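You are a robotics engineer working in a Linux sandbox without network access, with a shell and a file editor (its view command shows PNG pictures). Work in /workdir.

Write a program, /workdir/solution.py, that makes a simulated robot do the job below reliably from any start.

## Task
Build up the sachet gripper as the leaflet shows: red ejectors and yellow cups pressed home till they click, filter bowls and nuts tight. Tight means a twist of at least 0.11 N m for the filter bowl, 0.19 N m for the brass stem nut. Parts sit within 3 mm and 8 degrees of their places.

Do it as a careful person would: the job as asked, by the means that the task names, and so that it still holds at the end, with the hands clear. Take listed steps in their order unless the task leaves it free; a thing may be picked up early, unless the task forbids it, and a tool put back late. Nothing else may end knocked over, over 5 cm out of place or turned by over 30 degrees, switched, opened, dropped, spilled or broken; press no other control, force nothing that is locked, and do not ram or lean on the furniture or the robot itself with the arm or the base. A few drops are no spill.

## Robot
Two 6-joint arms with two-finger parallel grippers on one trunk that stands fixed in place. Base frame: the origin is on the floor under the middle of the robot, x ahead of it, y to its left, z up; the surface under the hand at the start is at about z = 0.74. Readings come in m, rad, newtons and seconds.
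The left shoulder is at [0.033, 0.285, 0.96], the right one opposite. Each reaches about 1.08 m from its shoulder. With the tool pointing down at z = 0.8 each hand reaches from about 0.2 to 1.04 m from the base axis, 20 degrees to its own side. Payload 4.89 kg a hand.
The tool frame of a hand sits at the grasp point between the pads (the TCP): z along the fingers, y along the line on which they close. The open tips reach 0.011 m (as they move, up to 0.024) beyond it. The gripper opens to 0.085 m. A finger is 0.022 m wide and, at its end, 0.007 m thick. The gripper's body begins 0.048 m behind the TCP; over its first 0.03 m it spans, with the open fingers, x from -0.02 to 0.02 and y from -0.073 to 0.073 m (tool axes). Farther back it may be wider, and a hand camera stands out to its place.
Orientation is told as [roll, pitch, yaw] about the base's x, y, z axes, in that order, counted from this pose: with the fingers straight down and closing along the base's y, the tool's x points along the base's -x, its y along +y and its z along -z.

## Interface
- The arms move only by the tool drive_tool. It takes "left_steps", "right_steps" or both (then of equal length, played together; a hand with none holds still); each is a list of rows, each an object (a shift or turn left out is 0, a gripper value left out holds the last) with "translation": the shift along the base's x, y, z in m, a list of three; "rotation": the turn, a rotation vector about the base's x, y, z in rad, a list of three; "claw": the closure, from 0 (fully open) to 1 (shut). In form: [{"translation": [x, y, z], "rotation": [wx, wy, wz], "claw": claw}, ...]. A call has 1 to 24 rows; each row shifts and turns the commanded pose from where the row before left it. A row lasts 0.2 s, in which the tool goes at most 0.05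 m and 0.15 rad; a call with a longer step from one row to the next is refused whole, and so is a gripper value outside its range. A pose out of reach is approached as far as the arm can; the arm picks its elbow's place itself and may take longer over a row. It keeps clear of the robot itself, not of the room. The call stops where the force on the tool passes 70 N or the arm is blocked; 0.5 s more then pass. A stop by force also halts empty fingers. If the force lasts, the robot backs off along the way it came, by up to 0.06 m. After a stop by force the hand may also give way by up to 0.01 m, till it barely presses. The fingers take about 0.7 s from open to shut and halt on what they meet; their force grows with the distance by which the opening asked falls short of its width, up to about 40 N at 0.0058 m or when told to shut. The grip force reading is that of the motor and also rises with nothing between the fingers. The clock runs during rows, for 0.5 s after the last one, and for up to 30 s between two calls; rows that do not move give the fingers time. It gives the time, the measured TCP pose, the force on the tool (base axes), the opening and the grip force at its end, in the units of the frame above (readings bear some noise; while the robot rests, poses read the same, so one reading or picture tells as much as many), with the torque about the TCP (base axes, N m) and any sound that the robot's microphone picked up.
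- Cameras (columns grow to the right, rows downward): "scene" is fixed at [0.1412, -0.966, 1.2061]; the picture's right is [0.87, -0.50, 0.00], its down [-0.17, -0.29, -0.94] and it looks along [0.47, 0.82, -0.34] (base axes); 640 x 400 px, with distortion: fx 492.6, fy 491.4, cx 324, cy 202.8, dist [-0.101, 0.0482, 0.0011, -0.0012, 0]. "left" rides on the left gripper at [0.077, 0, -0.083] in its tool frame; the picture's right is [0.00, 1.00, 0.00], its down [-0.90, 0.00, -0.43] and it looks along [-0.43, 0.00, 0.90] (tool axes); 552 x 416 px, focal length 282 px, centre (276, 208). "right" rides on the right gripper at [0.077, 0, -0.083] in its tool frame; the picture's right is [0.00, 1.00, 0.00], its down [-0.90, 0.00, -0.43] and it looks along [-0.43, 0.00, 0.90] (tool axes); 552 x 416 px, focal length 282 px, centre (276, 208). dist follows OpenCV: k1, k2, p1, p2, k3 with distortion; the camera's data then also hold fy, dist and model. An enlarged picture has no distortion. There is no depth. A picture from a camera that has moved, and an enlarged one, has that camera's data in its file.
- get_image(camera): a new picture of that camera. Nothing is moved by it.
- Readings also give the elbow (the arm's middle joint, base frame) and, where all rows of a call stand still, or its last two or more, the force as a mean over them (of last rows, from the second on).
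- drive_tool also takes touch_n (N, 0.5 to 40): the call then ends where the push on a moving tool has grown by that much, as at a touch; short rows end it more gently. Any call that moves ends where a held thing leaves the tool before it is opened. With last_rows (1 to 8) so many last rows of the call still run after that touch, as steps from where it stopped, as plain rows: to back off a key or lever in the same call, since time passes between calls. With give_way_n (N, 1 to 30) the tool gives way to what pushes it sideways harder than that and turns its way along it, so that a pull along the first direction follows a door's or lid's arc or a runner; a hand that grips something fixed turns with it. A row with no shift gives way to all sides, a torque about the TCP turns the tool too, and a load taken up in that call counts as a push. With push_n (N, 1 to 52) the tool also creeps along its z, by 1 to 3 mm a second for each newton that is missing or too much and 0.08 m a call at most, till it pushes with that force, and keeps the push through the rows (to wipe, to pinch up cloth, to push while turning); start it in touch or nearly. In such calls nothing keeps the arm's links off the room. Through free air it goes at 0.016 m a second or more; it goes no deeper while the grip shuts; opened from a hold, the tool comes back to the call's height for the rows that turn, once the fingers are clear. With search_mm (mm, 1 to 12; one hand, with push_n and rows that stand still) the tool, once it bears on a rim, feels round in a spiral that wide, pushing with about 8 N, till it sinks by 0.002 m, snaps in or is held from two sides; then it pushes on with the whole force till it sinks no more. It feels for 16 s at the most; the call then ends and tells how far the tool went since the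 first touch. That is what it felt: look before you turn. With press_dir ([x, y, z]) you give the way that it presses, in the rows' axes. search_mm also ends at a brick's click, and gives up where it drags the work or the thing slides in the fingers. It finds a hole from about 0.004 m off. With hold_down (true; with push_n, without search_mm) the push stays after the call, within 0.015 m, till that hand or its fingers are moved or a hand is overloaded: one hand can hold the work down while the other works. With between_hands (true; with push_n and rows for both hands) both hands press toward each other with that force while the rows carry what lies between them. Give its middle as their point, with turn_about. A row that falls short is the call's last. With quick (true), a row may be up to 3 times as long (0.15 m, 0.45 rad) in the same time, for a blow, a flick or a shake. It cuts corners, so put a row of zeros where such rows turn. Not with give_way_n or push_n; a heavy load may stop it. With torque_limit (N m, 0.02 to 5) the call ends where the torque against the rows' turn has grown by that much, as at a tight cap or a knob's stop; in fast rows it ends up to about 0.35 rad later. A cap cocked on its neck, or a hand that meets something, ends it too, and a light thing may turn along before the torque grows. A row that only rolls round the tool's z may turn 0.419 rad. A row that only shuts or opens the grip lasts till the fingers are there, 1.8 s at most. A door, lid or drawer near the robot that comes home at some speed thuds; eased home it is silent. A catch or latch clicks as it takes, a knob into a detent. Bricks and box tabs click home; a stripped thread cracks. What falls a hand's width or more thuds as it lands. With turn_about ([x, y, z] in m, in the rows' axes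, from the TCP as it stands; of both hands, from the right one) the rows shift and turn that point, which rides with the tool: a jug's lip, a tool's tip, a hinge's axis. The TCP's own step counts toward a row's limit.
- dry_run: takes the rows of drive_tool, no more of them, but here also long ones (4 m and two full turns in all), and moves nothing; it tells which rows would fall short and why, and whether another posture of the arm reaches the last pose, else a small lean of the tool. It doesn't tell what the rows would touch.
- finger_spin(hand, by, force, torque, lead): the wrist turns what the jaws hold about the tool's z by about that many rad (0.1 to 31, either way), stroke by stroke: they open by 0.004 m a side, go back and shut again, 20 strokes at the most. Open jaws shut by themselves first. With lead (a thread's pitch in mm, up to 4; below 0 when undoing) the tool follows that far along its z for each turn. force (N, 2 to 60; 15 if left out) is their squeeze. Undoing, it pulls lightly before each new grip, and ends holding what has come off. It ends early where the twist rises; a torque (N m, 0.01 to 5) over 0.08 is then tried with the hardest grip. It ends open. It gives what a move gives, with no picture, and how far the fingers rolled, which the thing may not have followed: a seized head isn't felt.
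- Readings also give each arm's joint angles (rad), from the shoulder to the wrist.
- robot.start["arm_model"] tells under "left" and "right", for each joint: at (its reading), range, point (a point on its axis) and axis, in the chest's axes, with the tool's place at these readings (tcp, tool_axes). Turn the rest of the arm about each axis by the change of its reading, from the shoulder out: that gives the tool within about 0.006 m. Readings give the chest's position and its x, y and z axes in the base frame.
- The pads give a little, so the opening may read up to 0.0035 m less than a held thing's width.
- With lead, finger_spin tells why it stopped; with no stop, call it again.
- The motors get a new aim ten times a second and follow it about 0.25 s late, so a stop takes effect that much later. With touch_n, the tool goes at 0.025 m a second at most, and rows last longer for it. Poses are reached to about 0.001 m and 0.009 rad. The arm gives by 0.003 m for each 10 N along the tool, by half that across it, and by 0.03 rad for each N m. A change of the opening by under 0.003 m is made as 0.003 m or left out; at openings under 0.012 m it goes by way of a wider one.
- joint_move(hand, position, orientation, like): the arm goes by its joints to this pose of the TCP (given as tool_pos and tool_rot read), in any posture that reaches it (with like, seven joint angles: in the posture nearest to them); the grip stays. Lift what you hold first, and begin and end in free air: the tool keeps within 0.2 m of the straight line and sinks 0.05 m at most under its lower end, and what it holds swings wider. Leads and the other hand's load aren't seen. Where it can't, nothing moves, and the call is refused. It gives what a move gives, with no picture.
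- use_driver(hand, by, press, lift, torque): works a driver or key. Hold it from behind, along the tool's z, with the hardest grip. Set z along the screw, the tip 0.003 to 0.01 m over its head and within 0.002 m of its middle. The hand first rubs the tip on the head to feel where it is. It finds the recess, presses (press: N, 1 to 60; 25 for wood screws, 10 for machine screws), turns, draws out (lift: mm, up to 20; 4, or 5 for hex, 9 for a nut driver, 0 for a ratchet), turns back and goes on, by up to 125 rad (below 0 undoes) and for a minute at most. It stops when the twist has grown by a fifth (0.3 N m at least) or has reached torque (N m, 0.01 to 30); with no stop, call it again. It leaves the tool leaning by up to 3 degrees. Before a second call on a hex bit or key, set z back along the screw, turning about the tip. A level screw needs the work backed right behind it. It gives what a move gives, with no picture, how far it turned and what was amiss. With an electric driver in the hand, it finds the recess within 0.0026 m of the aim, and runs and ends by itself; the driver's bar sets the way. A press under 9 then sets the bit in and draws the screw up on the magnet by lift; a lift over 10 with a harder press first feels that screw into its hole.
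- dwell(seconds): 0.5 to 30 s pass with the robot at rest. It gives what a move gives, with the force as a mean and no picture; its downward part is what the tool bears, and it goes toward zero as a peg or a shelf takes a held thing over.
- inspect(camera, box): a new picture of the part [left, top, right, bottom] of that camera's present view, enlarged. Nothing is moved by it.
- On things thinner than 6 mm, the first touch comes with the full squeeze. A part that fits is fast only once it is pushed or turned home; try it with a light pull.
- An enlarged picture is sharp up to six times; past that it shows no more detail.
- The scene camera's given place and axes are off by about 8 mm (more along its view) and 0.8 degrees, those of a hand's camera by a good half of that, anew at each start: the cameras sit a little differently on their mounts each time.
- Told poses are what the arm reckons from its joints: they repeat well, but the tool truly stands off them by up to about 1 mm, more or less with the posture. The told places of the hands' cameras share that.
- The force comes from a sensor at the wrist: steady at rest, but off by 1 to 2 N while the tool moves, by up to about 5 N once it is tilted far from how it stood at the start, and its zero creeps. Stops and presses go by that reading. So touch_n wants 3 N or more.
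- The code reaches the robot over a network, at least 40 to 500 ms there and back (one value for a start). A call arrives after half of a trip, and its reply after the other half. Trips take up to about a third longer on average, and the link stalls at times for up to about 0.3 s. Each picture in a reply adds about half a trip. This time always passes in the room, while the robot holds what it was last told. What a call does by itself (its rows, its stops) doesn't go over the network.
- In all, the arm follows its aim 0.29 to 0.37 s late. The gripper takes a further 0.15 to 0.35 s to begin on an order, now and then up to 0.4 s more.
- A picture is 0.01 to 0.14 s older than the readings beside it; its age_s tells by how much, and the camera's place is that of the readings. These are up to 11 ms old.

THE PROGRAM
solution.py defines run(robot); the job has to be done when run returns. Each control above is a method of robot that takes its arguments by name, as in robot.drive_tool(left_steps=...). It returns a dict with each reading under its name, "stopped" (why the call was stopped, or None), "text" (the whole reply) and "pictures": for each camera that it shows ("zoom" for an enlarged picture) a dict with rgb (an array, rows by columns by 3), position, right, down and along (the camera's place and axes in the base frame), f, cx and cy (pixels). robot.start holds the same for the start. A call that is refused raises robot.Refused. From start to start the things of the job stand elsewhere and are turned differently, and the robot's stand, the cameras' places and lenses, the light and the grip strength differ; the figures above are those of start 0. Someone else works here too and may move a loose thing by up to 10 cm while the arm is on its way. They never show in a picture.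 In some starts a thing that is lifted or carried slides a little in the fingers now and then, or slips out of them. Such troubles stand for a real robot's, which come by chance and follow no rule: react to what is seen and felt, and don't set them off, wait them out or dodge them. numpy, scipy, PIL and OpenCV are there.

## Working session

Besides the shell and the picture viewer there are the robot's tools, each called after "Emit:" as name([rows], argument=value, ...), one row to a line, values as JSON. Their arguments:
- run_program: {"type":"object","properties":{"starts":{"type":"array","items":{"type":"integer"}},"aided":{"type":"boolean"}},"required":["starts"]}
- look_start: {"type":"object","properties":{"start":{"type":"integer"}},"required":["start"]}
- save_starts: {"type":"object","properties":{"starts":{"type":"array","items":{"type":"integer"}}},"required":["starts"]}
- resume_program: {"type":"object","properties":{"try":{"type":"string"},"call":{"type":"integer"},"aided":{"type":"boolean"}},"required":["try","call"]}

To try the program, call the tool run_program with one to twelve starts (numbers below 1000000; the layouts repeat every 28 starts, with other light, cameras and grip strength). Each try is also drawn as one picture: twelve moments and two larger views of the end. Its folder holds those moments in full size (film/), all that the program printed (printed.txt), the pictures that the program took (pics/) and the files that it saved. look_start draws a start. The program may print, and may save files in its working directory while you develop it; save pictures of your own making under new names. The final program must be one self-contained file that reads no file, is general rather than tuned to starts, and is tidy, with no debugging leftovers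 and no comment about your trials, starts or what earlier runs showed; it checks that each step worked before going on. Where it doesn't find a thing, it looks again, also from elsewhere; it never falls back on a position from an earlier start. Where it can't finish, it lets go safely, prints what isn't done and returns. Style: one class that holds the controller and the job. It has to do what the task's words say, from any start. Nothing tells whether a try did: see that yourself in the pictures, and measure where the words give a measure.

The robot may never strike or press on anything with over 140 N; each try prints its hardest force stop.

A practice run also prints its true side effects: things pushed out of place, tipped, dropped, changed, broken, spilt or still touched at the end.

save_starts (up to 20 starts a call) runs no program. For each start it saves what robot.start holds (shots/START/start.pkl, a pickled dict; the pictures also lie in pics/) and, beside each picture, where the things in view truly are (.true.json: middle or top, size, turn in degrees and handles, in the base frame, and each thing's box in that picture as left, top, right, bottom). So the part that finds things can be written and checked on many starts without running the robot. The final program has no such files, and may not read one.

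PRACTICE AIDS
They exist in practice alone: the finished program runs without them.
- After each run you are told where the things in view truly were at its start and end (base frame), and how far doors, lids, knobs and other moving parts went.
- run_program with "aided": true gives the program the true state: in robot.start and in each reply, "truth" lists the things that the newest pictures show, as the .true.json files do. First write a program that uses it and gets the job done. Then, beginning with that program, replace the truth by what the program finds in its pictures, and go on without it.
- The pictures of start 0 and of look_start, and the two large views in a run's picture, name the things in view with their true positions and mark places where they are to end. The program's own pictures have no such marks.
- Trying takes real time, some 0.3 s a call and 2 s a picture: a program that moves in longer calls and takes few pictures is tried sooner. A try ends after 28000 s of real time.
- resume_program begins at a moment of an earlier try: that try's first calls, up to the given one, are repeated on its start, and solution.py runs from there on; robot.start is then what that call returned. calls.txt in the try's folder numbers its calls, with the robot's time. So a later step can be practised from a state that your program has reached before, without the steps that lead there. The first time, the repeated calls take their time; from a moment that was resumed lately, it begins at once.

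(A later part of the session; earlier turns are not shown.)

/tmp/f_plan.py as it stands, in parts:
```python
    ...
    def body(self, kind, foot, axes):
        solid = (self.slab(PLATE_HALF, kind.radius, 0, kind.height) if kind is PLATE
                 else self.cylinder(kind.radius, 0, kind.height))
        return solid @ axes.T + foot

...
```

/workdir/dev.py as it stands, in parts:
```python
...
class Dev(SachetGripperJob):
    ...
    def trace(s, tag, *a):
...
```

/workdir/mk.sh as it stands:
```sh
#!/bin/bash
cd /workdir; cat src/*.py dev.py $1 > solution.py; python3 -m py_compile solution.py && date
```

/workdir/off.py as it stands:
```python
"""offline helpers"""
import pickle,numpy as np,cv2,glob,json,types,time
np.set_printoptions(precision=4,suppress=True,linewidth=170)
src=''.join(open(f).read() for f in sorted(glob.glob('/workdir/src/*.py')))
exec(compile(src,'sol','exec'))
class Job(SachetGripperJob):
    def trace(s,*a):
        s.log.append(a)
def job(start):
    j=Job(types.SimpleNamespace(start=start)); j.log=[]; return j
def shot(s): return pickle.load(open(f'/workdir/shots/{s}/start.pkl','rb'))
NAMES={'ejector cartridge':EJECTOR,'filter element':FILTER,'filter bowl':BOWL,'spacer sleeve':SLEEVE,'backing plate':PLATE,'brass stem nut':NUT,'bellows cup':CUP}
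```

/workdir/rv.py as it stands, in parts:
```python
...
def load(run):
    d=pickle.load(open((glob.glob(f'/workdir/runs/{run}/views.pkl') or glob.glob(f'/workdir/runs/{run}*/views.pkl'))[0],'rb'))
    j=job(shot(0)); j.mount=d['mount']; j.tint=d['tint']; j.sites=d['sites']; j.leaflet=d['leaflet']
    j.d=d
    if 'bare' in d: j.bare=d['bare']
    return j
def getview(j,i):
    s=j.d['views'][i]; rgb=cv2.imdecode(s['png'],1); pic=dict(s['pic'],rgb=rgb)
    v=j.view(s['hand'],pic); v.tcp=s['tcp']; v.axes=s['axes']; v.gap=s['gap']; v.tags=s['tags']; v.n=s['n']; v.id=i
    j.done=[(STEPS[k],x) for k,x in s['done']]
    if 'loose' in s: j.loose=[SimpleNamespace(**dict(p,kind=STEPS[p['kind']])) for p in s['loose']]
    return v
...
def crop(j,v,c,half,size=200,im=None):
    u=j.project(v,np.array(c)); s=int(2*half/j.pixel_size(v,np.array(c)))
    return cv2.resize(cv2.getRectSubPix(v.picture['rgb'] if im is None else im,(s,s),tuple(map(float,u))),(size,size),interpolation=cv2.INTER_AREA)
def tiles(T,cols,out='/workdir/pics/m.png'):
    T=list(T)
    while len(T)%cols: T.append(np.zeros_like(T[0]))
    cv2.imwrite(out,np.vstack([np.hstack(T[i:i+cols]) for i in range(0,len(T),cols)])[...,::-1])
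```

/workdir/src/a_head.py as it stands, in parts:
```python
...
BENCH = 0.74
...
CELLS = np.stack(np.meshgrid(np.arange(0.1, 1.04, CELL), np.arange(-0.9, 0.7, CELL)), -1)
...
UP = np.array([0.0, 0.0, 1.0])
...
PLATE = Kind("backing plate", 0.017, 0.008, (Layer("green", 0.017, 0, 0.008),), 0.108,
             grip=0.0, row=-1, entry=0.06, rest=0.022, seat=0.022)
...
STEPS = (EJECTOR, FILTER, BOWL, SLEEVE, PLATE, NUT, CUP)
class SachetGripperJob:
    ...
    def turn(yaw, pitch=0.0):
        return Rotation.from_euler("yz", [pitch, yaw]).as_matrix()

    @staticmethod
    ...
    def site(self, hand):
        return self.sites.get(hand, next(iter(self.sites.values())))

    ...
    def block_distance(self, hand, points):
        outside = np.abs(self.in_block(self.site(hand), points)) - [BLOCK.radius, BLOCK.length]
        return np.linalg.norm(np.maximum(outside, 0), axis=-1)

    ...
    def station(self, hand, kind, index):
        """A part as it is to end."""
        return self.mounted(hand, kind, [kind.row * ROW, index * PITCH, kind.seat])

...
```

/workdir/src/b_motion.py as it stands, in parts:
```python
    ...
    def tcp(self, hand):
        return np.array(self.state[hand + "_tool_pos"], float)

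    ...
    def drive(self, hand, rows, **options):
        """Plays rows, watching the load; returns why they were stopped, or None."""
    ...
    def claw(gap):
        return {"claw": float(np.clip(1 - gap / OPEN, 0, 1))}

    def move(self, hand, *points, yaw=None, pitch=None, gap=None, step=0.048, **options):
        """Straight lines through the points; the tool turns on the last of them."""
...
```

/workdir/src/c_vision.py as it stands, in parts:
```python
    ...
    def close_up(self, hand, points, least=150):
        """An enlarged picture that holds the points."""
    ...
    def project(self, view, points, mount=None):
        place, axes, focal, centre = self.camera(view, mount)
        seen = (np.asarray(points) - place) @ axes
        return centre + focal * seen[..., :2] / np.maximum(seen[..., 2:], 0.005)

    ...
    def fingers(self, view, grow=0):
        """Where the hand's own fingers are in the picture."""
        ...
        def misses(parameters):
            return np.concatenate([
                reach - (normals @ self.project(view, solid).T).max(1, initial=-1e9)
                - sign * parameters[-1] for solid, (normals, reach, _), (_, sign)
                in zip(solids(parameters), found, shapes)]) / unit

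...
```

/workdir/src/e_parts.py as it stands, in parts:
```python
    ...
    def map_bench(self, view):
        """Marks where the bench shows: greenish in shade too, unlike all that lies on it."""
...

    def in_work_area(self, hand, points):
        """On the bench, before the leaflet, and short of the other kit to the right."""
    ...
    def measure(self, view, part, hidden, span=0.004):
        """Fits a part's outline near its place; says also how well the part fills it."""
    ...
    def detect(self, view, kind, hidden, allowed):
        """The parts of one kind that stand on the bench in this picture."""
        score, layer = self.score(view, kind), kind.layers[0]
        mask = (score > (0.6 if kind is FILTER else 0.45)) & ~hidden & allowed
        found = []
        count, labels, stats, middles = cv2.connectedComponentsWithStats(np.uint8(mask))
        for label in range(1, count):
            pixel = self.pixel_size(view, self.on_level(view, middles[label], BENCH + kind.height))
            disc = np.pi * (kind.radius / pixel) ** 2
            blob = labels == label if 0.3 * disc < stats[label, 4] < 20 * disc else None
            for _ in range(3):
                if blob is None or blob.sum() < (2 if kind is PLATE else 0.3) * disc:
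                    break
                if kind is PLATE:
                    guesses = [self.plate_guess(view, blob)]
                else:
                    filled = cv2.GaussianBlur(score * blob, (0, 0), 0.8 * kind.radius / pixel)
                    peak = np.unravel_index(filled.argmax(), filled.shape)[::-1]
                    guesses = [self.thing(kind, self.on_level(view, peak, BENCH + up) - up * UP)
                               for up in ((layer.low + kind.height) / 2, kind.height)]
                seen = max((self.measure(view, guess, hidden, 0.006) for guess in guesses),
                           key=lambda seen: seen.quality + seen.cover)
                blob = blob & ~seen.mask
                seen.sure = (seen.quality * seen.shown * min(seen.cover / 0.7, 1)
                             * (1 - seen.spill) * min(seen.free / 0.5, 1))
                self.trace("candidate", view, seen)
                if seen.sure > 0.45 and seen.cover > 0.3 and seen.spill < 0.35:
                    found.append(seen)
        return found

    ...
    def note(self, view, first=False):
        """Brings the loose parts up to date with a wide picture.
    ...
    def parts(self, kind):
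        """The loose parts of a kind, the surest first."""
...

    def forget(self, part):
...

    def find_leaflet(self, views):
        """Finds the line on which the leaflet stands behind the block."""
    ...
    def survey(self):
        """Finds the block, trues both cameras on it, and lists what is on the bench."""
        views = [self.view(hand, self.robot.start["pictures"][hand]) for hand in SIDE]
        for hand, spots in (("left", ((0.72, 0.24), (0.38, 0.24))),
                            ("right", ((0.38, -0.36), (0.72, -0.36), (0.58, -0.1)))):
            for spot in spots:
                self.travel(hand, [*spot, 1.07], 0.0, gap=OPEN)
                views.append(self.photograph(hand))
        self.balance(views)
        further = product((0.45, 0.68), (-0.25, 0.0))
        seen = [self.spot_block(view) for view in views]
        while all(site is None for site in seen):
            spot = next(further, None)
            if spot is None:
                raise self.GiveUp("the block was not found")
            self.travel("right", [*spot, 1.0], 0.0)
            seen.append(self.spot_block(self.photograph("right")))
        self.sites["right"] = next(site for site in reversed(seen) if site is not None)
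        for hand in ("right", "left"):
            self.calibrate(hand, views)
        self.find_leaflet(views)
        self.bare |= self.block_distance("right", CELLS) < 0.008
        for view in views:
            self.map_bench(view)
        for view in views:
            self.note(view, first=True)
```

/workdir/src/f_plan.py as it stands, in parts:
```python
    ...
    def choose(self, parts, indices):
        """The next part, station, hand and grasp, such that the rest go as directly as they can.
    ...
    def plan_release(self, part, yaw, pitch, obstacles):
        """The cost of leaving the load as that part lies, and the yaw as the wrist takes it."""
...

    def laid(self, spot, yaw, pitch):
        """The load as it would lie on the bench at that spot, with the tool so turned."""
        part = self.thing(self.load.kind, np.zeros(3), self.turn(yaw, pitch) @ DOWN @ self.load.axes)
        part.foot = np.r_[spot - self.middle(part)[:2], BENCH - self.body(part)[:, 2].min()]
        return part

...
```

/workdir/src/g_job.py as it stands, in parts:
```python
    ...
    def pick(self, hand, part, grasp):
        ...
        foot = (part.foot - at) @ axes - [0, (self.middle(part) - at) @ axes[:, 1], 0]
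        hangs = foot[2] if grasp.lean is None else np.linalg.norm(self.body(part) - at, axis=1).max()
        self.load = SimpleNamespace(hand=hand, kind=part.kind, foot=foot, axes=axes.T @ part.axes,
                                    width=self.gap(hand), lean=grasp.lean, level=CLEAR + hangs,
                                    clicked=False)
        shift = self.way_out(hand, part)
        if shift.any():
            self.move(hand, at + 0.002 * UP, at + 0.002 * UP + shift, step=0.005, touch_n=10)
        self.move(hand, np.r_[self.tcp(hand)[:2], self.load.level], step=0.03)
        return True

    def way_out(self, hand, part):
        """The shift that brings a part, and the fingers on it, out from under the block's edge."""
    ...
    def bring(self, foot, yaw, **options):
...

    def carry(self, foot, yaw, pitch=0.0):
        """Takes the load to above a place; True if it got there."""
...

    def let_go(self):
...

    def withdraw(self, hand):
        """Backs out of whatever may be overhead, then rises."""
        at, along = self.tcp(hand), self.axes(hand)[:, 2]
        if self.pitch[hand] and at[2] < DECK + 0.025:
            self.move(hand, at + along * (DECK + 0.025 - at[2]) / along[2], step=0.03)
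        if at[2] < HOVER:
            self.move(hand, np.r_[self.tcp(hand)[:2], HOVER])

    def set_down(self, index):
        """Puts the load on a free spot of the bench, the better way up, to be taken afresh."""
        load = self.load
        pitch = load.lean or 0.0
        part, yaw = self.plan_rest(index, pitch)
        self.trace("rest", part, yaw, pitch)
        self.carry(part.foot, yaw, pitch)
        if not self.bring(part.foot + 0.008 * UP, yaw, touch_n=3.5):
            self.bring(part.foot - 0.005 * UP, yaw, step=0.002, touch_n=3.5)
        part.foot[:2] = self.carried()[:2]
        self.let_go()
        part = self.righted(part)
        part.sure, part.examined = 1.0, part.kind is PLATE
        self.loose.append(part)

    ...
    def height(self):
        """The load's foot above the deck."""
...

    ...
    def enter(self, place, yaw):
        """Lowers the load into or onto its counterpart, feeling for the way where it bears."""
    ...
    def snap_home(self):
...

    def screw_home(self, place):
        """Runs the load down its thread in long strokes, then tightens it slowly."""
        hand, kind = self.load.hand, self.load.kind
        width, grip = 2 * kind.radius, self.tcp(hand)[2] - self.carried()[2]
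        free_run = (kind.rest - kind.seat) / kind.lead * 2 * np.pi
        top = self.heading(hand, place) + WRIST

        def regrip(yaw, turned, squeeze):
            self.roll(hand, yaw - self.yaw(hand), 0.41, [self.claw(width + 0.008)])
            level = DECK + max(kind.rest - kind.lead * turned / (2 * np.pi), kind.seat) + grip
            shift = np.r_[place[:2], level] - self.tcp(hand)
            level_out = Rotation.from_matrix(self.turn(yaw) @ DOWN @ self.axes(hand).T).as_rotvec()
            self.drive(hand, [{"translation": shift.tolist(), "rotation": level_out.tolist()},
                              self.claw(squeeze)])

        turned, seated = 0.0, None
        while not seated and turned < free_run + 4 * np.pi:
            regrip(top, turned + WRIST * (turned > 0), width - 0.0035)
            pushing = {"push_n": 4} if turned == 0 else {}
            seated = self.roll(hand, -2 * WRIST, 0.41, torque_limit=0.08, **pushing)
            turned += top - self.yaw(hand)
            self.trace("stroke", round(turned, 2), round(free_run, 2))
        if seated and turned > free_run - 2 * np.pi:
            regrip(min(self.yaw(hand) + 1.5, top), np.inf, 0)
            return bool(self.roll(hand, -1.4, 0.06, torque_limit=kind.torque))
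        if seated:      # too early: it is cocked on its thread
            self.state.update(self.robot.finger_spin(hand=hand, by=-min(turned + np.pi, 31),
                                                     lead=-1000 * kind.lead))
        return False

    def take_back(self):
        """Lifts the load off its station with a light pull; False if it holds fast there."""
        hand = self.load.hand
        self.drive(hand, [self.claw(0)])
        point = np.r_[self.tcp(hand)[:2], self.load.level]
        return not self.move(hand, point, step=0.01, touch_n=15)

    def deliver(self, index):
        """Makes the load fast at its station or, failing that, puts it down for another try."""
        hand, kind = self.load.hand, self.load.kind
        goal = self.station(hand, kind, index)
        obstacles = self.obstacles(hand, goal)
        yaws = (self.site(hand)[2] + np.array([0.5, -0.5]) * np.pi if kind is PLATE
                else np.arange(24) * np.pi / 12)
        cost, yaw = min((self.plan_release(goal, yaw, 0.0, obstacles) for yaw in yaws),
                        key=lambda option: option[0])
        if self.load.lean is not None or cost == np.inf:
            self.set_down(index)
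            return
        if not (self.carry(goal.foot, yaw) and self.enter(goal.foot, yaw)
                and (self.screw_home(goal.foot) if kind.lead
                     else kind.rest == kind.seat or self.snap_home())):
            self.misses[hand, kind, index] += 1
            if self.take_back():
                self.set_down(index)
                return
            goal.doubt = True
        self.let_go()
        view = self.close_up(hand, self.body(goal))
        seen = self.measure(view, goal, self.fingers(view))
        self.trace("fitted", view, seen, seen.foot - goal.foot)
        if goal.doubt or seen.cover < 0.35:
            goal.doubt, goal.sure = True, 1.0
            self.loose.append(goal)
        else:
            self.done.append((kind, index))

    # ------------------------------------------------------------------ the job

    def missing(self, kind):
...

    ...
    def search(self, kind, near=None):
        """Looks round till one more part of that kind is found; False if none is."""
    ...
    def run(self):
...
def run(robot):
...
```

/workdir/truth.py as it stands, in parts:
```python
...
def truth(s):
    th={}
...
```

```bash
cd /workdir; python3 - <<'E'
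p='/workdir/src/g_job.py'; s=open(p).read()
def rep(a,b):
    global s
    assert s.count(a)==1,(s.count(a),a)
    s=s.replace(a,b)
rep('''        self.move(hand, np.r_[self.tcp(hand)[:2], self.load.level], step=0.03)
        return True

    def way_out''','''        if self.lift():
            return True
        self.leave(part)
        return False

    def lift(self):
        """Raises the load, off the block with no more than a light pull; False if it holds fast."""
        hand = self.load.hand
        gently = {"touch_n": 15} if self.height() > -0.02 else {}
        return not self.move(hand, np.r_[self.tcp(hand)[:2], self.load.level], step=0.03, **gently)

    def way_out''')
rep('''    def withdraw(self, hand):''','''    def leave(self, part):
        """Lets go of the load about where that part is, to have a good look at it later."""
        self.let_go()
        part.doubt, part.sure = True, 1.0
        self.loose.append(part)

    def withdraw(self, hand):''')
rep('''        if not self.bring(part.foot + 0.008 * UP, yaw, touch_n=3.5):
            self.bring(part.foot - 0.005 * UP, yaw, step=0.002, touch_n=3.5)
''','''        self.bring(part.foot + 0.008 * UP, yaw, touch_n=6)
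        self.bring(part.foot - 0.005 * UP, yaw, step=0.002, touch_n=3.5)
''')
rep('''        if seated:      # too early: it is cocked on its thread
            self.state.update(self.robot.finger_spin(hand=hand, by=-min(turned + np.pi, 31),
                                                     lead=-1000 * kind.lead))
        return False

    def take_back(self):
        """Lifts the load off its station with a light pull; False if it holds fast there."""
        hand = self.load.hand
        self.drive(hand, [self.claw(0)])
        point = np.r_[self.tcp(hand)[:2], self.load.level]
        return not self.move(hand, point, step=0.01, touch_n=15)
''','''        # It is cocked on its thread, or has not taken to it.
        self.state.update(self.robot.finger_spin(hand=hand, by=-min(turned + np.pi, 31),
                                                 lead=-1000 * kind.lead))
        self.drive(hand, [self.claw(0)])
        return False
''')
a=s.index('    def deliver'); b=s.index('    # ------------------------------------------------------------------ the job')
s=s[:a]+'''    def deliver(self, index):
        """Makes the load fast at its station or, failing that, puts it down for another try."""
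        hand, kind = self.load.hand, self.load.kind
        goal = self.station(hand, kind, index)
        yaw = self.plan_fitting(goal) if self.load.lean is None else None
        if yaw is None:
            self.set_down(index)
        elif (self.carry(goal.foot, yaw) and self.enter(goal.foot, yaw)
              and (self.screw_home(goal.foot) if kind.lead
                   else kind.rest == kind.seat or self.snap_home())):
            self.let_go()
            view = self.close_up(hand, self.body(goal))
            seen = self.measure(view, goal, self.fingers(view))
            self.trace("fitted", view, seen, seen.foot - goal.foot)
            if seen.cover > 0.35:
                self.done.append((kind, index))
            else:
                self.search(kind, goal.foot)
        else:
            self.misses[hand, kind, index] += 1
            if self.lift():
                self.set_down(index)
            else:
                self.leave(goal)

'''+s[b:]
open(p,'w').write(s)
p='/workdir/src/f_plan.py'; s=open(p).read()
rep('''    def laid(self''','''    def plan_fitting(self, goal):
        """The tool's yaw for fitting the load there; None if this hand has no way to."""
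        obstacles = self.obstacles(self.load.hand, goal)
        yaws = (self.site(self.load.hand)[2] + np.array([0.5, -0.5]) * np.pi if goal.kind is PLATE
                else np.arange(24) * np.pi / 12)
        cost, yaw = min((self.plan_release(goal, yaw, 0.0, obstacles) for yaw in yaws),
                        key=lambda option: option[0])
        return yaw if cost < np.inf else None

    def laid(self''')
open(p,'w').write(s)
E
./mk.sh
cat > t19.py <<'E'
# survey replay + plans, on old runs
from rv import *
import sys
from truth import truth
from multiprocessing import Pool
def one(run):
    j=load(run); st=int(run.split('start')[1]); out=[]
    views=[getview(j,i) for i in range(7)]; j.done=[]; j.loose=[]; j.bare[:]=False
    t0=time.time()
    j.find_leaflet(views); j.bare|=j.block_distance('right',CELLS)<0.008
    for v in views: j.map_bench(v)
    for v in views: j.note(v,first=True)
    T=[t for t in truth(st) if t['name'] in NAMES]
    err=[]
    for t in T:
        k=NAMES[t['name']]; d=[np.linalg.norm(p.foot[:2]-t['centre'][:2]) for p in j.parts(k)[:1 if k is PLATE else 3]]
        err.append(min(d,default=9))
        if err[-1]>0.004: out.append(f'MISS {k.name} {t["centre"]} {err[-1]:.3f}')
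    out.insert(0,f'{run} {time.time()-t0:.1f}s n={[len(j.parts(k)) for k in STEPS]} maxerr {max(err)*1e3:.1f} minsure {[round(float(j.parts(k)[:3][-1].sure),2) if j.parts(k) else 0 for k in STEPS]} extra {[(k.name,p.foot[:2].round(3),round(p.sure,2)) for k in STEPS for p in j.parts(k)[1 if k is PLATE else 3:]]}')
    if len(sys.argv)>2:
      for k in STEPS:
        while j.missing(k) and j.parts(k):
            t0=time.time(); parts=j.parts(k)[:len(j.missing(k))]
            part,index,hand,g=j.choose(parts,j.missing(k)); j.active=hand or j.active
            if g is None or g.lean is not None or g.cost>2.5 or time.time()-t0>3: out.append(f'   {k.name} {part.foot[:2].round(3)} {index} {hand} {g and (round(g.cost,1),round(g.yaw,2),g.pitch,g.lean,round(g.gap,3))} {time.time()-t0:.1f}s')
            j.forget(part); j.done.append((k,index))
    return '\n'.join(out)
runs=[d.split('/')[-1] for d in sorted(glob.glob('runs/'+sys.argv[1]+'*'))]
with Pool(2) as P:
    for r in P.imap(one,runs): print(r,flush=True)
E
export OMP_NUM_THREADS=1 OPENBLAS_NUM_THREADS=1; timeout 560 python3 t19.py '01[012]' 1
```

```text
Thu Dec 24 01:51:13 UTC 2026
010_start0 4.4s n=[3, 4, 3, 3, 1, 3, 3] maxerr 2.6 minsure [0.96, 0.75, 1.0, 1.0, 0.68, 0.95, 1.0] extra [('filter element', array([ 0.274, -0.289]), np.float64(0.61))]
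011_start1 4.2s n=[3, 3, 3, 3, 1, 3, 4] maxerr 2.3 minsure [0.94, 0.75, 0.93, 0.74, 0.91, 0.77, 0.92] extra [('cup', array([0.636, 0.01 ]), np.float64(0.89))]
   spacer sleeve [ 0.423 -0.073] -1 left (np.float64(0.0), np.float64(0.0), 0.0, None, 0.038) 4.2s
   spacer sleeve [0.292 0.044] 0 left (np.float64(0.0), np.float64(0.0), 0.0, None, 0.038) 4.0s
   spacer sleeve [0.55  0.068] 1 left (np.float64(4.9), np.float64(-1.57), -0.58, np.float64(-0.58), 0.038) 4.0s
   cup [ 0.631 -0.312] 0 right (np.float64(0.0), np.float64(-0.0), 0.0, None, 0.046) 7.2s
   cup [ 0.536 -0.468] -1 right (np.float64(0.0), np.float64(-0.0), 0.0, None, 0.046) 7.1s
   cup [0.636 0.009] 1 right (np.float64(7.9), np.float64(0.7), 0.2, np.float64(0.2), 0.037) 7.2s
011_start11 4.5s n=[3, 3, 3, 4, 1, 3, 3] maxerr 2.5 minsure [0.59, 0.73, 1.0, 0.59, 0.76, 0.96, 0.85] extra [('spacer sleeve', array([ 0.797, -0.59 ]), np.float64(0.55))]
   spacer sleeve [ 0.875 -0.04 ] 1 left (np.float64(3.5), np.float64(-0.7), -0.2, np.float64(-0.2), 0.038) 1.7s
   spacer sleeve [ 0.655 -0.226] -1 left (np.float64(3.7), np.float64(0.52), -0.2, np.float64(-0.2), 0.038) 1.4s
011_start13 4.4s n=[3, 4, 3, 3, 1, 3, 3] maxerr 1.9 minsure [0.92, 0.73, 1.0, 0.99, 0.92, 1.0, 0.83] extra [('filter element', array([ 0.591, -0.111]), np.float64(0.52))]
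   ejector [0.4   0.195] 1 left (np.float64(0.0), np.float64(-0.0), 0.0, None, 0.034) 3.9s
   ejector [ 0.654 -0.079] -1 left (np.float64(0.2), np.float64(-1.05), 0.0, None, 0.034) 4.0s
   ejector [ 0.6   -0.091] 0 left (np.float64(4.8), np.float64(-2.79), 0.0, np.float64(0.0), 0.034) 3.9s
   stem nut [ 0.607 -0.389] 0 right (np.float64(0.0), np.float64(0.17), 0.0, None, 0.044) 3.7s
   stem nut [ 0.639 -0.523] -1 right (np.float64(0.0), np.float64(0.0), 0.0, None, 0.044) 3.6s
   stem nut [ 0.585 -0.321] 1 right (np.float64(6.1), np.float64(1.92), -0.4, np.float64(-0.4), 0.044) 3.6s
011_start5 4.0s n=[3, 3, 3, 6, 1, 3, 3] maxerr 3.4 minsure [0.91, 0.82, 1.0, 0.85, 0.68, 0.79, 0.96] extra [('spacer sleeve', array([ 0.749, -0.536]), np.float64(0.46)), ('spacer sleeve', array([ 0.749, -0.537]), np.float64(0.46)), ('spacer sleeve', array([ 0.749, -0.537]), np.float64(0.46))]
   filter element [ 0.762 -0.055] 0 left (np.float64(3.0), np.float64(-3.14), 0.0, None, 0.03) 0.1s
   spacer sleeve [ 0.874 -0.04 ] -1 left (np.float64(3.4), np.float64(-0.0), -0.2, np.float64(-0.2), 0.038) 0.2s
   stem nut [ 0.636 -0.183] -1 right (np.float64(2.5), np.float64(1.57), 0.0, None, 0.044) 0.1s
012_start28 4.3s n=[3, 3, 3, 3, 1, 3, 3] maxerr 3.4 minsure [1.0, 0.62, 1.0, 0.91, 0.79, 1.0, 0.92] extra []
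012_start29 4.5s n=[3, 3, 3, 3, 1, 3, 4] maxerr 3.0 minsure [0.9, 0.56, 1.0, 0.78, 0.94, 0.92, 0.87] extra [('cup', array([0.636, 0.01 ]), np.float64(0.76))]
   spacer sleeve [ 0.422 -0.074] -1 left (np.float64(0.0), np.float64(0.0), 0.0, None, 0.038) 7.5s
   spacer sleeve [0.293 0.042] 0 left (np.float64(0.0), np.float64(0.0), 0.0, None, 0.038) 7.6s
   spacer sleeve [0.551 0.068] 1 left (np.float64(11.5), np.float64(-1.57), -0.58, np.float64(-0.58), 0.038) 7.5s
   cup [ 0.631 -0.312] 0 right (np.float64(0.0), np.float64(0.0), 0.0, None, 0.046) 7.2s
   cup [ 0.536 -0.468] -1 right (np.float64(0.0), np.float64(0.0), 0.0, None, 0.046) 7.1s
   cup [0.635 0.008] 1 None None 7.3s
012_start30 4.1s n=[3, 4, 3, 4, 1, 3, 3] maxerr 2.0 minsure [1.0, 0.67, 0.88, 1.0, 0.85, 0.96, 0.92] extra [('filter element', array([0.645, 0.427]), np.float64(0.47)), ('spacer sleeve', array([ 0.697, -0.537]), np.float64(0.73))]
012_start31 4.1s n=[3, 4, 3, 3, 1, 3, 3] maxerr 1.8 minsure [0.72, 0.79, 1.0, 0.93, 0.73, 0.96, 0.62] extra [('filter element', array([ 0.763, -0.192]), np.float64(0.49))]
   cup [ 0.406 -0.144] 0 right (np.float64(0.0), np.float64(0.0), 0.0, None, 0.046) 4.0s
   cup [ 0.572 -0.353] -1 right (np.float64(0.0), np.float64(-0.0), 0.0, None, 0.046) 3.9s
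   cup [ 0.602 -0.148] 1 right (np.float64(4.9), np.float64(2.97), -0.2, np.float64(-0.2), 0.046) 4.0s
012_start32 4.4s n=[3, 3, 3, 3, 1, 3, 3] maxerr 2.5 minsure [1.0, 0.59, 1.0, 1.0, 0.82, 0.92, 0.88] extra []
012_start34 4.4s n=[3, 3, 3, 3, 1, 3, 3] maxerr 4.7 minsure [1.0, 0.89, 1.0, 1.0, 0.97, 0.8, 0.92] extra []
MISS filter element [0.381, -0.017, 0.758] 0.005
   ejector [ 0.498 -0.279] -1 left (np.float64(4.5), np.float64(-0.0), -0.2, np.float64(-0.2), 0.034) 2.7s
   spacer sleeve [ 0.578 -0.073] 0 right (np.float64(3.9), np.float64(-1.57), -0.2, np.float64(-0.2), 0.038) 1.9s
012_start35 4.0s n=[3, 3, 3, 3, 1, 3, 3] maxerr 3.3 minsure [0.88, 0.67, 1.0, 0.96, 0.71, 0.88, 0.87] extra []
   filter element [0.696 0.062] 1 left (np.float64(0.1), np.float64(0.52), 0.0, None, 0.03) 3.8s
   filter element [ 0.626 -0.112] -1 right (np.float64(3.0), np.float64(2.62), 0.0, None, 0.021) 3.8s
   filter element [ 0.504 -0.027] 0 right (np.float64(4.3), np.float64(-1.57), -0.4, np.float64(-0.4), 0.03) 3.0s
   stem nut [ 0.715 -0.193] 1 right (np.float64(0.0), np.float64(-0.0), 0.0, None, 0.044) 3.4s
   stem nut [ 0.554 -0.323] -1 right (np.float64(0.3), np.float64(1.92), 0.0, None, 0.044) 3.3s
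   stem nut [ 0.503 -0.272] 0 right (np.float64(5.1), np.float64(1.57), -0.4, np.float64(-0.4), 0.044) 3.2s
012_start36 4.7s n=[3, 5, 3, 3, 1, 3, 3] maxerr 3.0 minsure [1.0, 0.63, 0.98, 0.91, 0.84, 1.0, 0.86] extra [('filter element', array([0.274, 0.199]), np.float64(0.53)), ('filter element', array([ 0.275, -0.284]), np.float64(0.49))]
   stem nut [ 0.72  -0.044] 1 right (np.float64(4.3), np.float64(3.14), -0.2, np.float64(-0.2), 0.044) 1.4s
012_start37 4.7s n=[3, 3, 3, 3, 1, 3, 3] maxerr 3.3 minsure [0.77, 0.77, 0.75, 1.0, 0.84, 0.95, 0.78] extra []
   spacer sleeve [ 0.49  -0.164] -1 left (np.float64(3.4), np.float64(0.0), -0.2, np.float64(-0.2), 0.038) 0.8s
   backing plate [ 0.533 -0.524] 0 right (np.float64(6.3), np.float64(1.23), 0.0, None, 0.052) 0.4s
012_start38 4.3s n=[3, 4, 3, 3, 1, 3, 3] maxerr 4.2 minsure [1.0, 0.61, 1.0, 1.0, 0.75, 1.0, 0.87] extra [('filter element', array([0.739, 0.075]), np.float64(0.56))]
MISS filter element [0.73, 0.302, 0.758] 0.004
   ejector [0.644 0.022] 0 left (np.float64(4.2), np.float64(-1.75), -0.2, np.float64(-0.2), 0.034) 2.6s
   filter element [0.728 0.064] -1 left (np.float64(4.1), np.float64(0.7), 0.0, np.float64(0.0), 0.03) 2.9s
   spacer sleeve [0.504 0.024] 1 left (np.float64(3.7), np.float64(-0.35), -0.2, np.float64(-0.2), 0.038) 1.6s
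   cup [ 0.464 -0.153] 0 right (np.float64(0.0), np.float64(0.0), 0.0, None, 0.046) 3.9s
   cup [ 0.77  -0.165] 1 right (np.float64(0.0), np.float64(0.0), 0.0, None, 0.046) 4.0s
   cup [ 0.658 -0.189] -1 right (np.float64(4.9), np.float64(2.79), -0.4, np.float64(-0.4), 0.046) 3.9s
012_start40 4.6s n=[3, 4, 3, 3, 1, 3, 3] maxerr 2.1 minsure [1.0, 0.64, 0.82, 0.92, 0.87, 0.89, 0.96] extra [('filter element', array([0.722, 0.165]), np.float64(0.49))]
   filter bowl [ 0.709 -0.03 ] 0 left (np.float64(0.0), np.float64(0.0), 0.0, None, 0.047) 3.6s
   filter bowl [0.355 0.29 ] 1 left (np.float64(0.0), np.float64(0.0), 0.0, None, 0.047) 3.7s
   filter bowl [ 0.648 -0.211] -1 left (np.float64(4.6), np.float64(-3.32), 0.0, np.float64(0.0), 0.047) 3.7s
012_start41 4.1s n=[3, 4, 3, 3, 1, 3, 3] maxerr 2.2 minsure [0.9, 0.81, 1.0, 1.0, 0.88, 1.0, 0.83] extra [('filter element', array([ 0.59 , -0.103]), np.float64(0.46))]
   ejector [0.4   0.195] 1 left (np.float64(0.0), np.float64(-0.0), 0.0, None, 0.034) 4.1s
   ejector [ 0.654 -0.079] -1 left (np.float64(0.2), np.float64(-1.05), 0.0, None, 0.034) 4.1s
   ejector [ 0.6   -0.092] 0 left (np.float64(5.0), np.float64(-2.62), 0.0, np.float64(0.0), 0.034) 4.0s
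   stem nut [ 0.605 -0.389] 0 right (np.float64(0.0), np.float64(-0.17), 0.0, None, 0.044) 4.0s
   stem nut [ 0.64  -0.523] -1 right (np.float64(0.0), np.float64(-0.0), 0.0, None, 0.044) 3.9s
   stem nut [ 0.586 -0.321] 1 right (np.float64(6.5), np.float64(2.44), -0.4, np.float64(-0.4), 0.044) 4.0s
```

```bash
cd /workdir; cat > t20.py <<'E'
from rv import *
T=[]
for run,c in (('011_start1',(0.636,0.01)),('011_start11',(0.797,-0.59)),('011_start5',(0.749,-0.537)),('012_start30',(0.697,-0.537)),('012_start36',(0.274,0.199)),('010_start0',(0.274,-0.289)),('012_start38',(0.739,0.075)),('011_start13',(0.591,-0.111)),('012_start40',(0.722,0.165)),('012_start31',(0.763,-0.192))):
    j=load(run); print(run,j.sites['right']); c=np.r_[c,BENCH+0.015]; R=[]
    for i in range(7):
        v=getview(j,i); u=j.project(v,c)
        if 10<u[0]<540 and 10<u[1]<405: R.append(crop(j,v,c,0.05,170))
    T+=(R+[np.zeros((170,170,3),'u1')]*4)[:4]
tiles(T,8)
E
python3 t20.py
```

```text
011_start1 [ 0.528  -0.0499 -0.0025]
011_start11 [ 0.7283 -0.1005 -0.0041]
011_start5 [ 0.6772 -0.0493  0.0031]
012_start30 [ 0.6281 -0.0499 -0.0011]
012_start36 [ 0.6278 -0.0995  0.    ]
010_start0 [ 0.6276 -0.1499 -0.0004]
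012_start38 [ 0.5782 -0.1003 -0.0015]
011_start13 [ 0.5279 -0.2001 -0.001 ]
012_start40 [ 0.5779 -0.0999 -0.0025]
012_start31 [ 0.5275 -0.0505  0.0017]
```

View /workdir/pics/m.png

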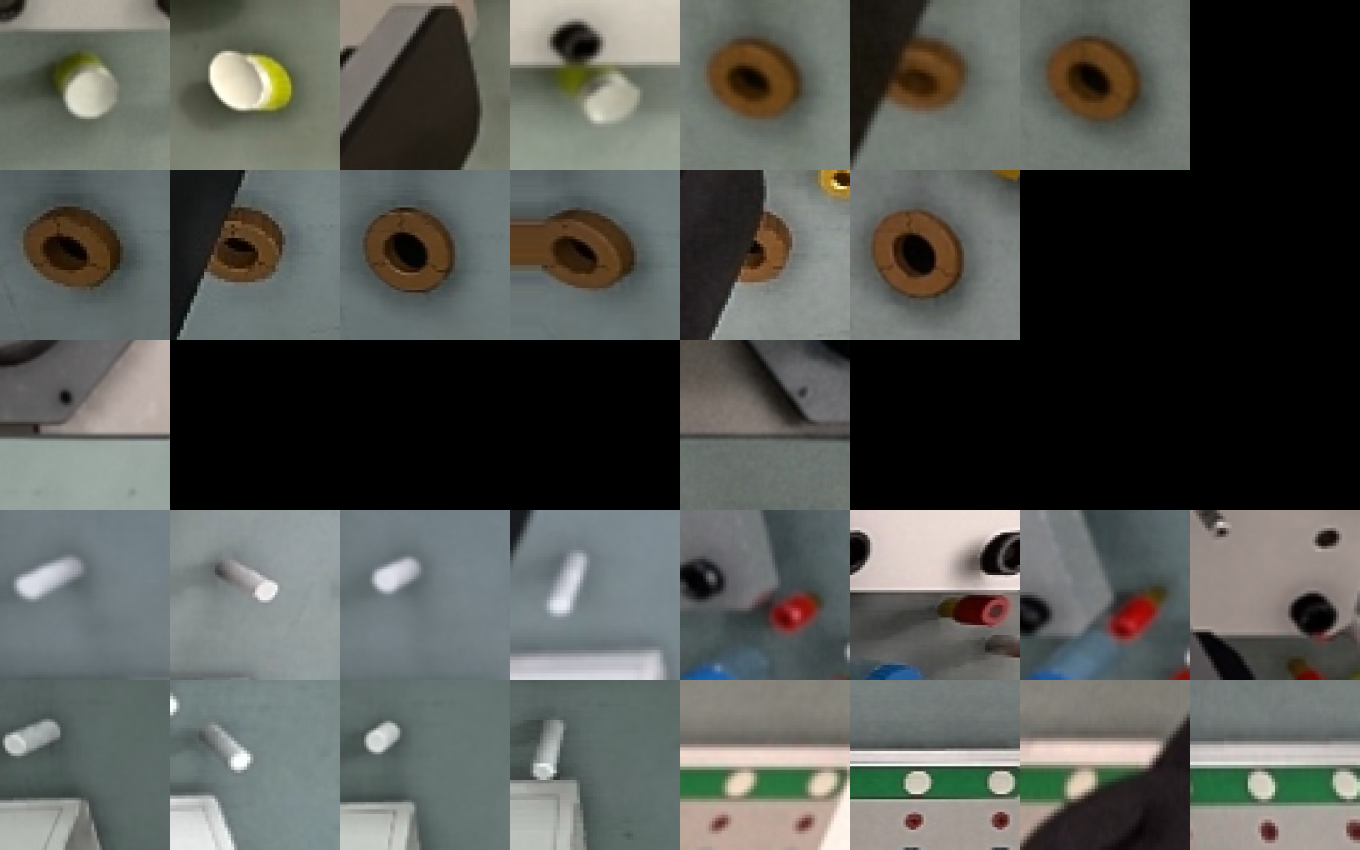

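```bash
cd /workdir; cat > ed.py <<'E'
def edit(name,*pairs):
    p='/workdir/src/'+name if '/' not in name else name; s=open(p).read()
    for a,b in zip(pairs[::2],pairs[1::2]):
        assert s.count(a)==1,(s.count(a),a)
        s=s.replace(a,b)
    open(p,'w').write(s)
E
python3 - <<'E'
from ed import edit
edit('e_parts.py','''                if seen.sure > 0.45 and seen.cover > 0.3 and seen.spill < 0.35:
''','''                if (seen.sure > 0.45 and seen.cover > 0.3 and seen.spill < 0.35
                        and self.in_work_area(view.hand, seen.foot[None])[0]
                        and all(np.linalg.norm(seen.foot - other.foot) > 1.8 * kind.radius
                                for other in found)):
''','''            self.note(view, first=True)
''','''            self.note(view, first=True)
        for kind in STEPS:
            for part in self.parts(kind)[len(self.missing(kind)):]:
                part.doubt = True
''')
edit('a_head.py','''        return Rotation.from_euler("yz", [pitch, yaw]).as_matrix()
''','''        """The rotation that pitches about y and then yaws about z."""
        cy, sy, cp, sp = np.cos(yaw), np.sin(yaw), np.cos(pitch), np.sin(pitch)
        return np.array([[cy * cp, -sy, cy * sp], [sy * cp, cy, sy * sp], [-sp, 0, cp]])
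''')
E
./mk.sh; sed -i 's/^    for v in views: j.note(v,first=True)/&\n    for k in STEPS:\n        for p in j.parts(k)[len(j.missing(k)):]: p.doubt=True/' t19.py
export OMP_NUM_THREADS=1 OPENBLAS_NUM_THREADS=1; timeout 560 python3 t19.py '01[012]' | cut -c1-260
```

```text
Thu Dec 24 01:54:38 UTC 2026
010_start0 4.9s n=[3, 4, 3, 3, 1, 3, 3] maxerr 2.6 minsure [0.96, 0.75, 1.0, 1.0, 0.68, 0.95, 1.0] extra [('filter element', array([ 0.274, -0.289]), np.float64(0.61))]
011_start1 4.4s n=[3, 3, 3, 3, 1, 3, 3] maxerr 2.3 minsure [0.94, 0.75, 0.93, 0.74, 0.91, 0.77, 0.92] extra []
011_start11 4.8s n=[3, 3, 3, 4, 1, 3, 3] maxerr 2.5 minsure [0.59, 0.73, 1.0, 0.59, 0.76, 0.96, 0.85] extra [('spacer sleeve', array([ 0.797, -0.59 ]), np.float64(0.55))]
011_start13 5.1s n=[3, 4, 3, 3, 1, 3, 3] maxerr 1.9 minsure [0.92, 0.73, 1.0, 0.99, 0.92, 1.0, 0.83] extra [('filter element', array([ 0.591, -0.111]), np.float64(0.52))]
011_start5 4.5s n=[3, 3, 3, 4, 1, 3, 3] maxerr 3.4 minsure [0.91, 0.82, 1.0, 0.85, 0.68, 0.79, 0.96] extra [('spacer sleeve', array([ 0.749, -0.536]), np.float64(0.46))]
012_start28 5.0s n=[3, 3, 3, 3, 1, 3, 3] maxerr 3.4 minsure [1.0, 0.62, 1.0, 0.91, 0.79, 1.0, 0.92] extra []
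012_start29 4.8s n=[3, 3, 3, 3, 1, 3, 3] maxerr 3.0 minsure [0.9, 0.56, 1.0, 0.78, 0.94, 0.92, 0.87] extra []
012_start30 4.7s n=[3, 4, 3, 4, 1, 3, 3] maxerr 2.0 minsure [1.0, 0.67, 0.88, 1.0, 0.85, 0.96, 0.92] extra [('filter element', array([0.645, 0.427]), np.float64(0.47)), ('spacer sleeve', array([ 0.697, -0.537]), np.float64(0.73))]
012_start31 4.2s n=[3, 3, 3, 3, 1, 3, 3] maxerr 1.8 minsure [0.72, 0.79, 1.0, 0.93, 0.73, 0.96, 0.62] extra []
012_start32 4.8s n=[3, 3, 3, 3, 1, 3, 3] maxerr 2.5 minsure [1.0, 0.59, 1.0, 1.0, 0.82, 0.92, 0.88] extra []
012_start34 4.7s n=[3, 3, 3, 3, 1, 3, 3] maxerr 4.7 minsure [1.0, 0.89, 1.0, 1.0, 0.97, 0.8, 0.92] extra []
MISS filter element [0.381, -0.017, 0.758] 0.005
012_start35 4.4s n=[3, 3, 3, 3, 1, 3, 3] maxerr 3.3 minsure [0.88, 0.67, 1.0, 0.96, 0.71, 0.88, 0.87] extra []
012_start36 4.9s n=[3, 5, 3, 3, 1, 3, 3] maxerr 3.0 minsure [1.0, 0.63, 0.98, 0.91, 0.84, 1.0, 0.86] extra [('filter element', array([0.274, 0.199]), np.float64(0.53)), ('filter element', array([ 0.275, -0.284]), np.float64(0.49))]
012_start37 4.6s n=[3, 3, 3, 3, 1, 3, 3] maxerr 3.3 minsure [0.77, 0.77, 0.75, 1.0, 0.84, 0.95, 0.78] extra []
012_start38 4.5s n=[3, 4, 3, 3, 1, 3, 3] maxerr 4.2 minsure [1.0, 0.61, 1.0, 1.0, 0.78, 1.0, 0.87] extra [('filter element', array([0.739, 0.075]), np.float64(0.56))]
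MISS filter element [0.73, 0.302, 0.758] 0.004
012_start40 4.8s n=[3, 4, 3, 3, 1, 3, 3] maxerr 2.1 minsure [1.0, 0.64, 0.82, 0.92, 0.87, 0.89, 0.96] extra [('filter element', array([0.722, 0.165]), np.float64(0.49))]
012_start41 4.6s n=[3, 4, 3, 3, 1, 3, 3] maxerr 2.2 minsure [0.9, 0.81, 1.0, 1.0, 0.88, 1.0, 0.83] extra [('filter element', array([ 0.59 , -0.103]), np.float64(0.46))]
```

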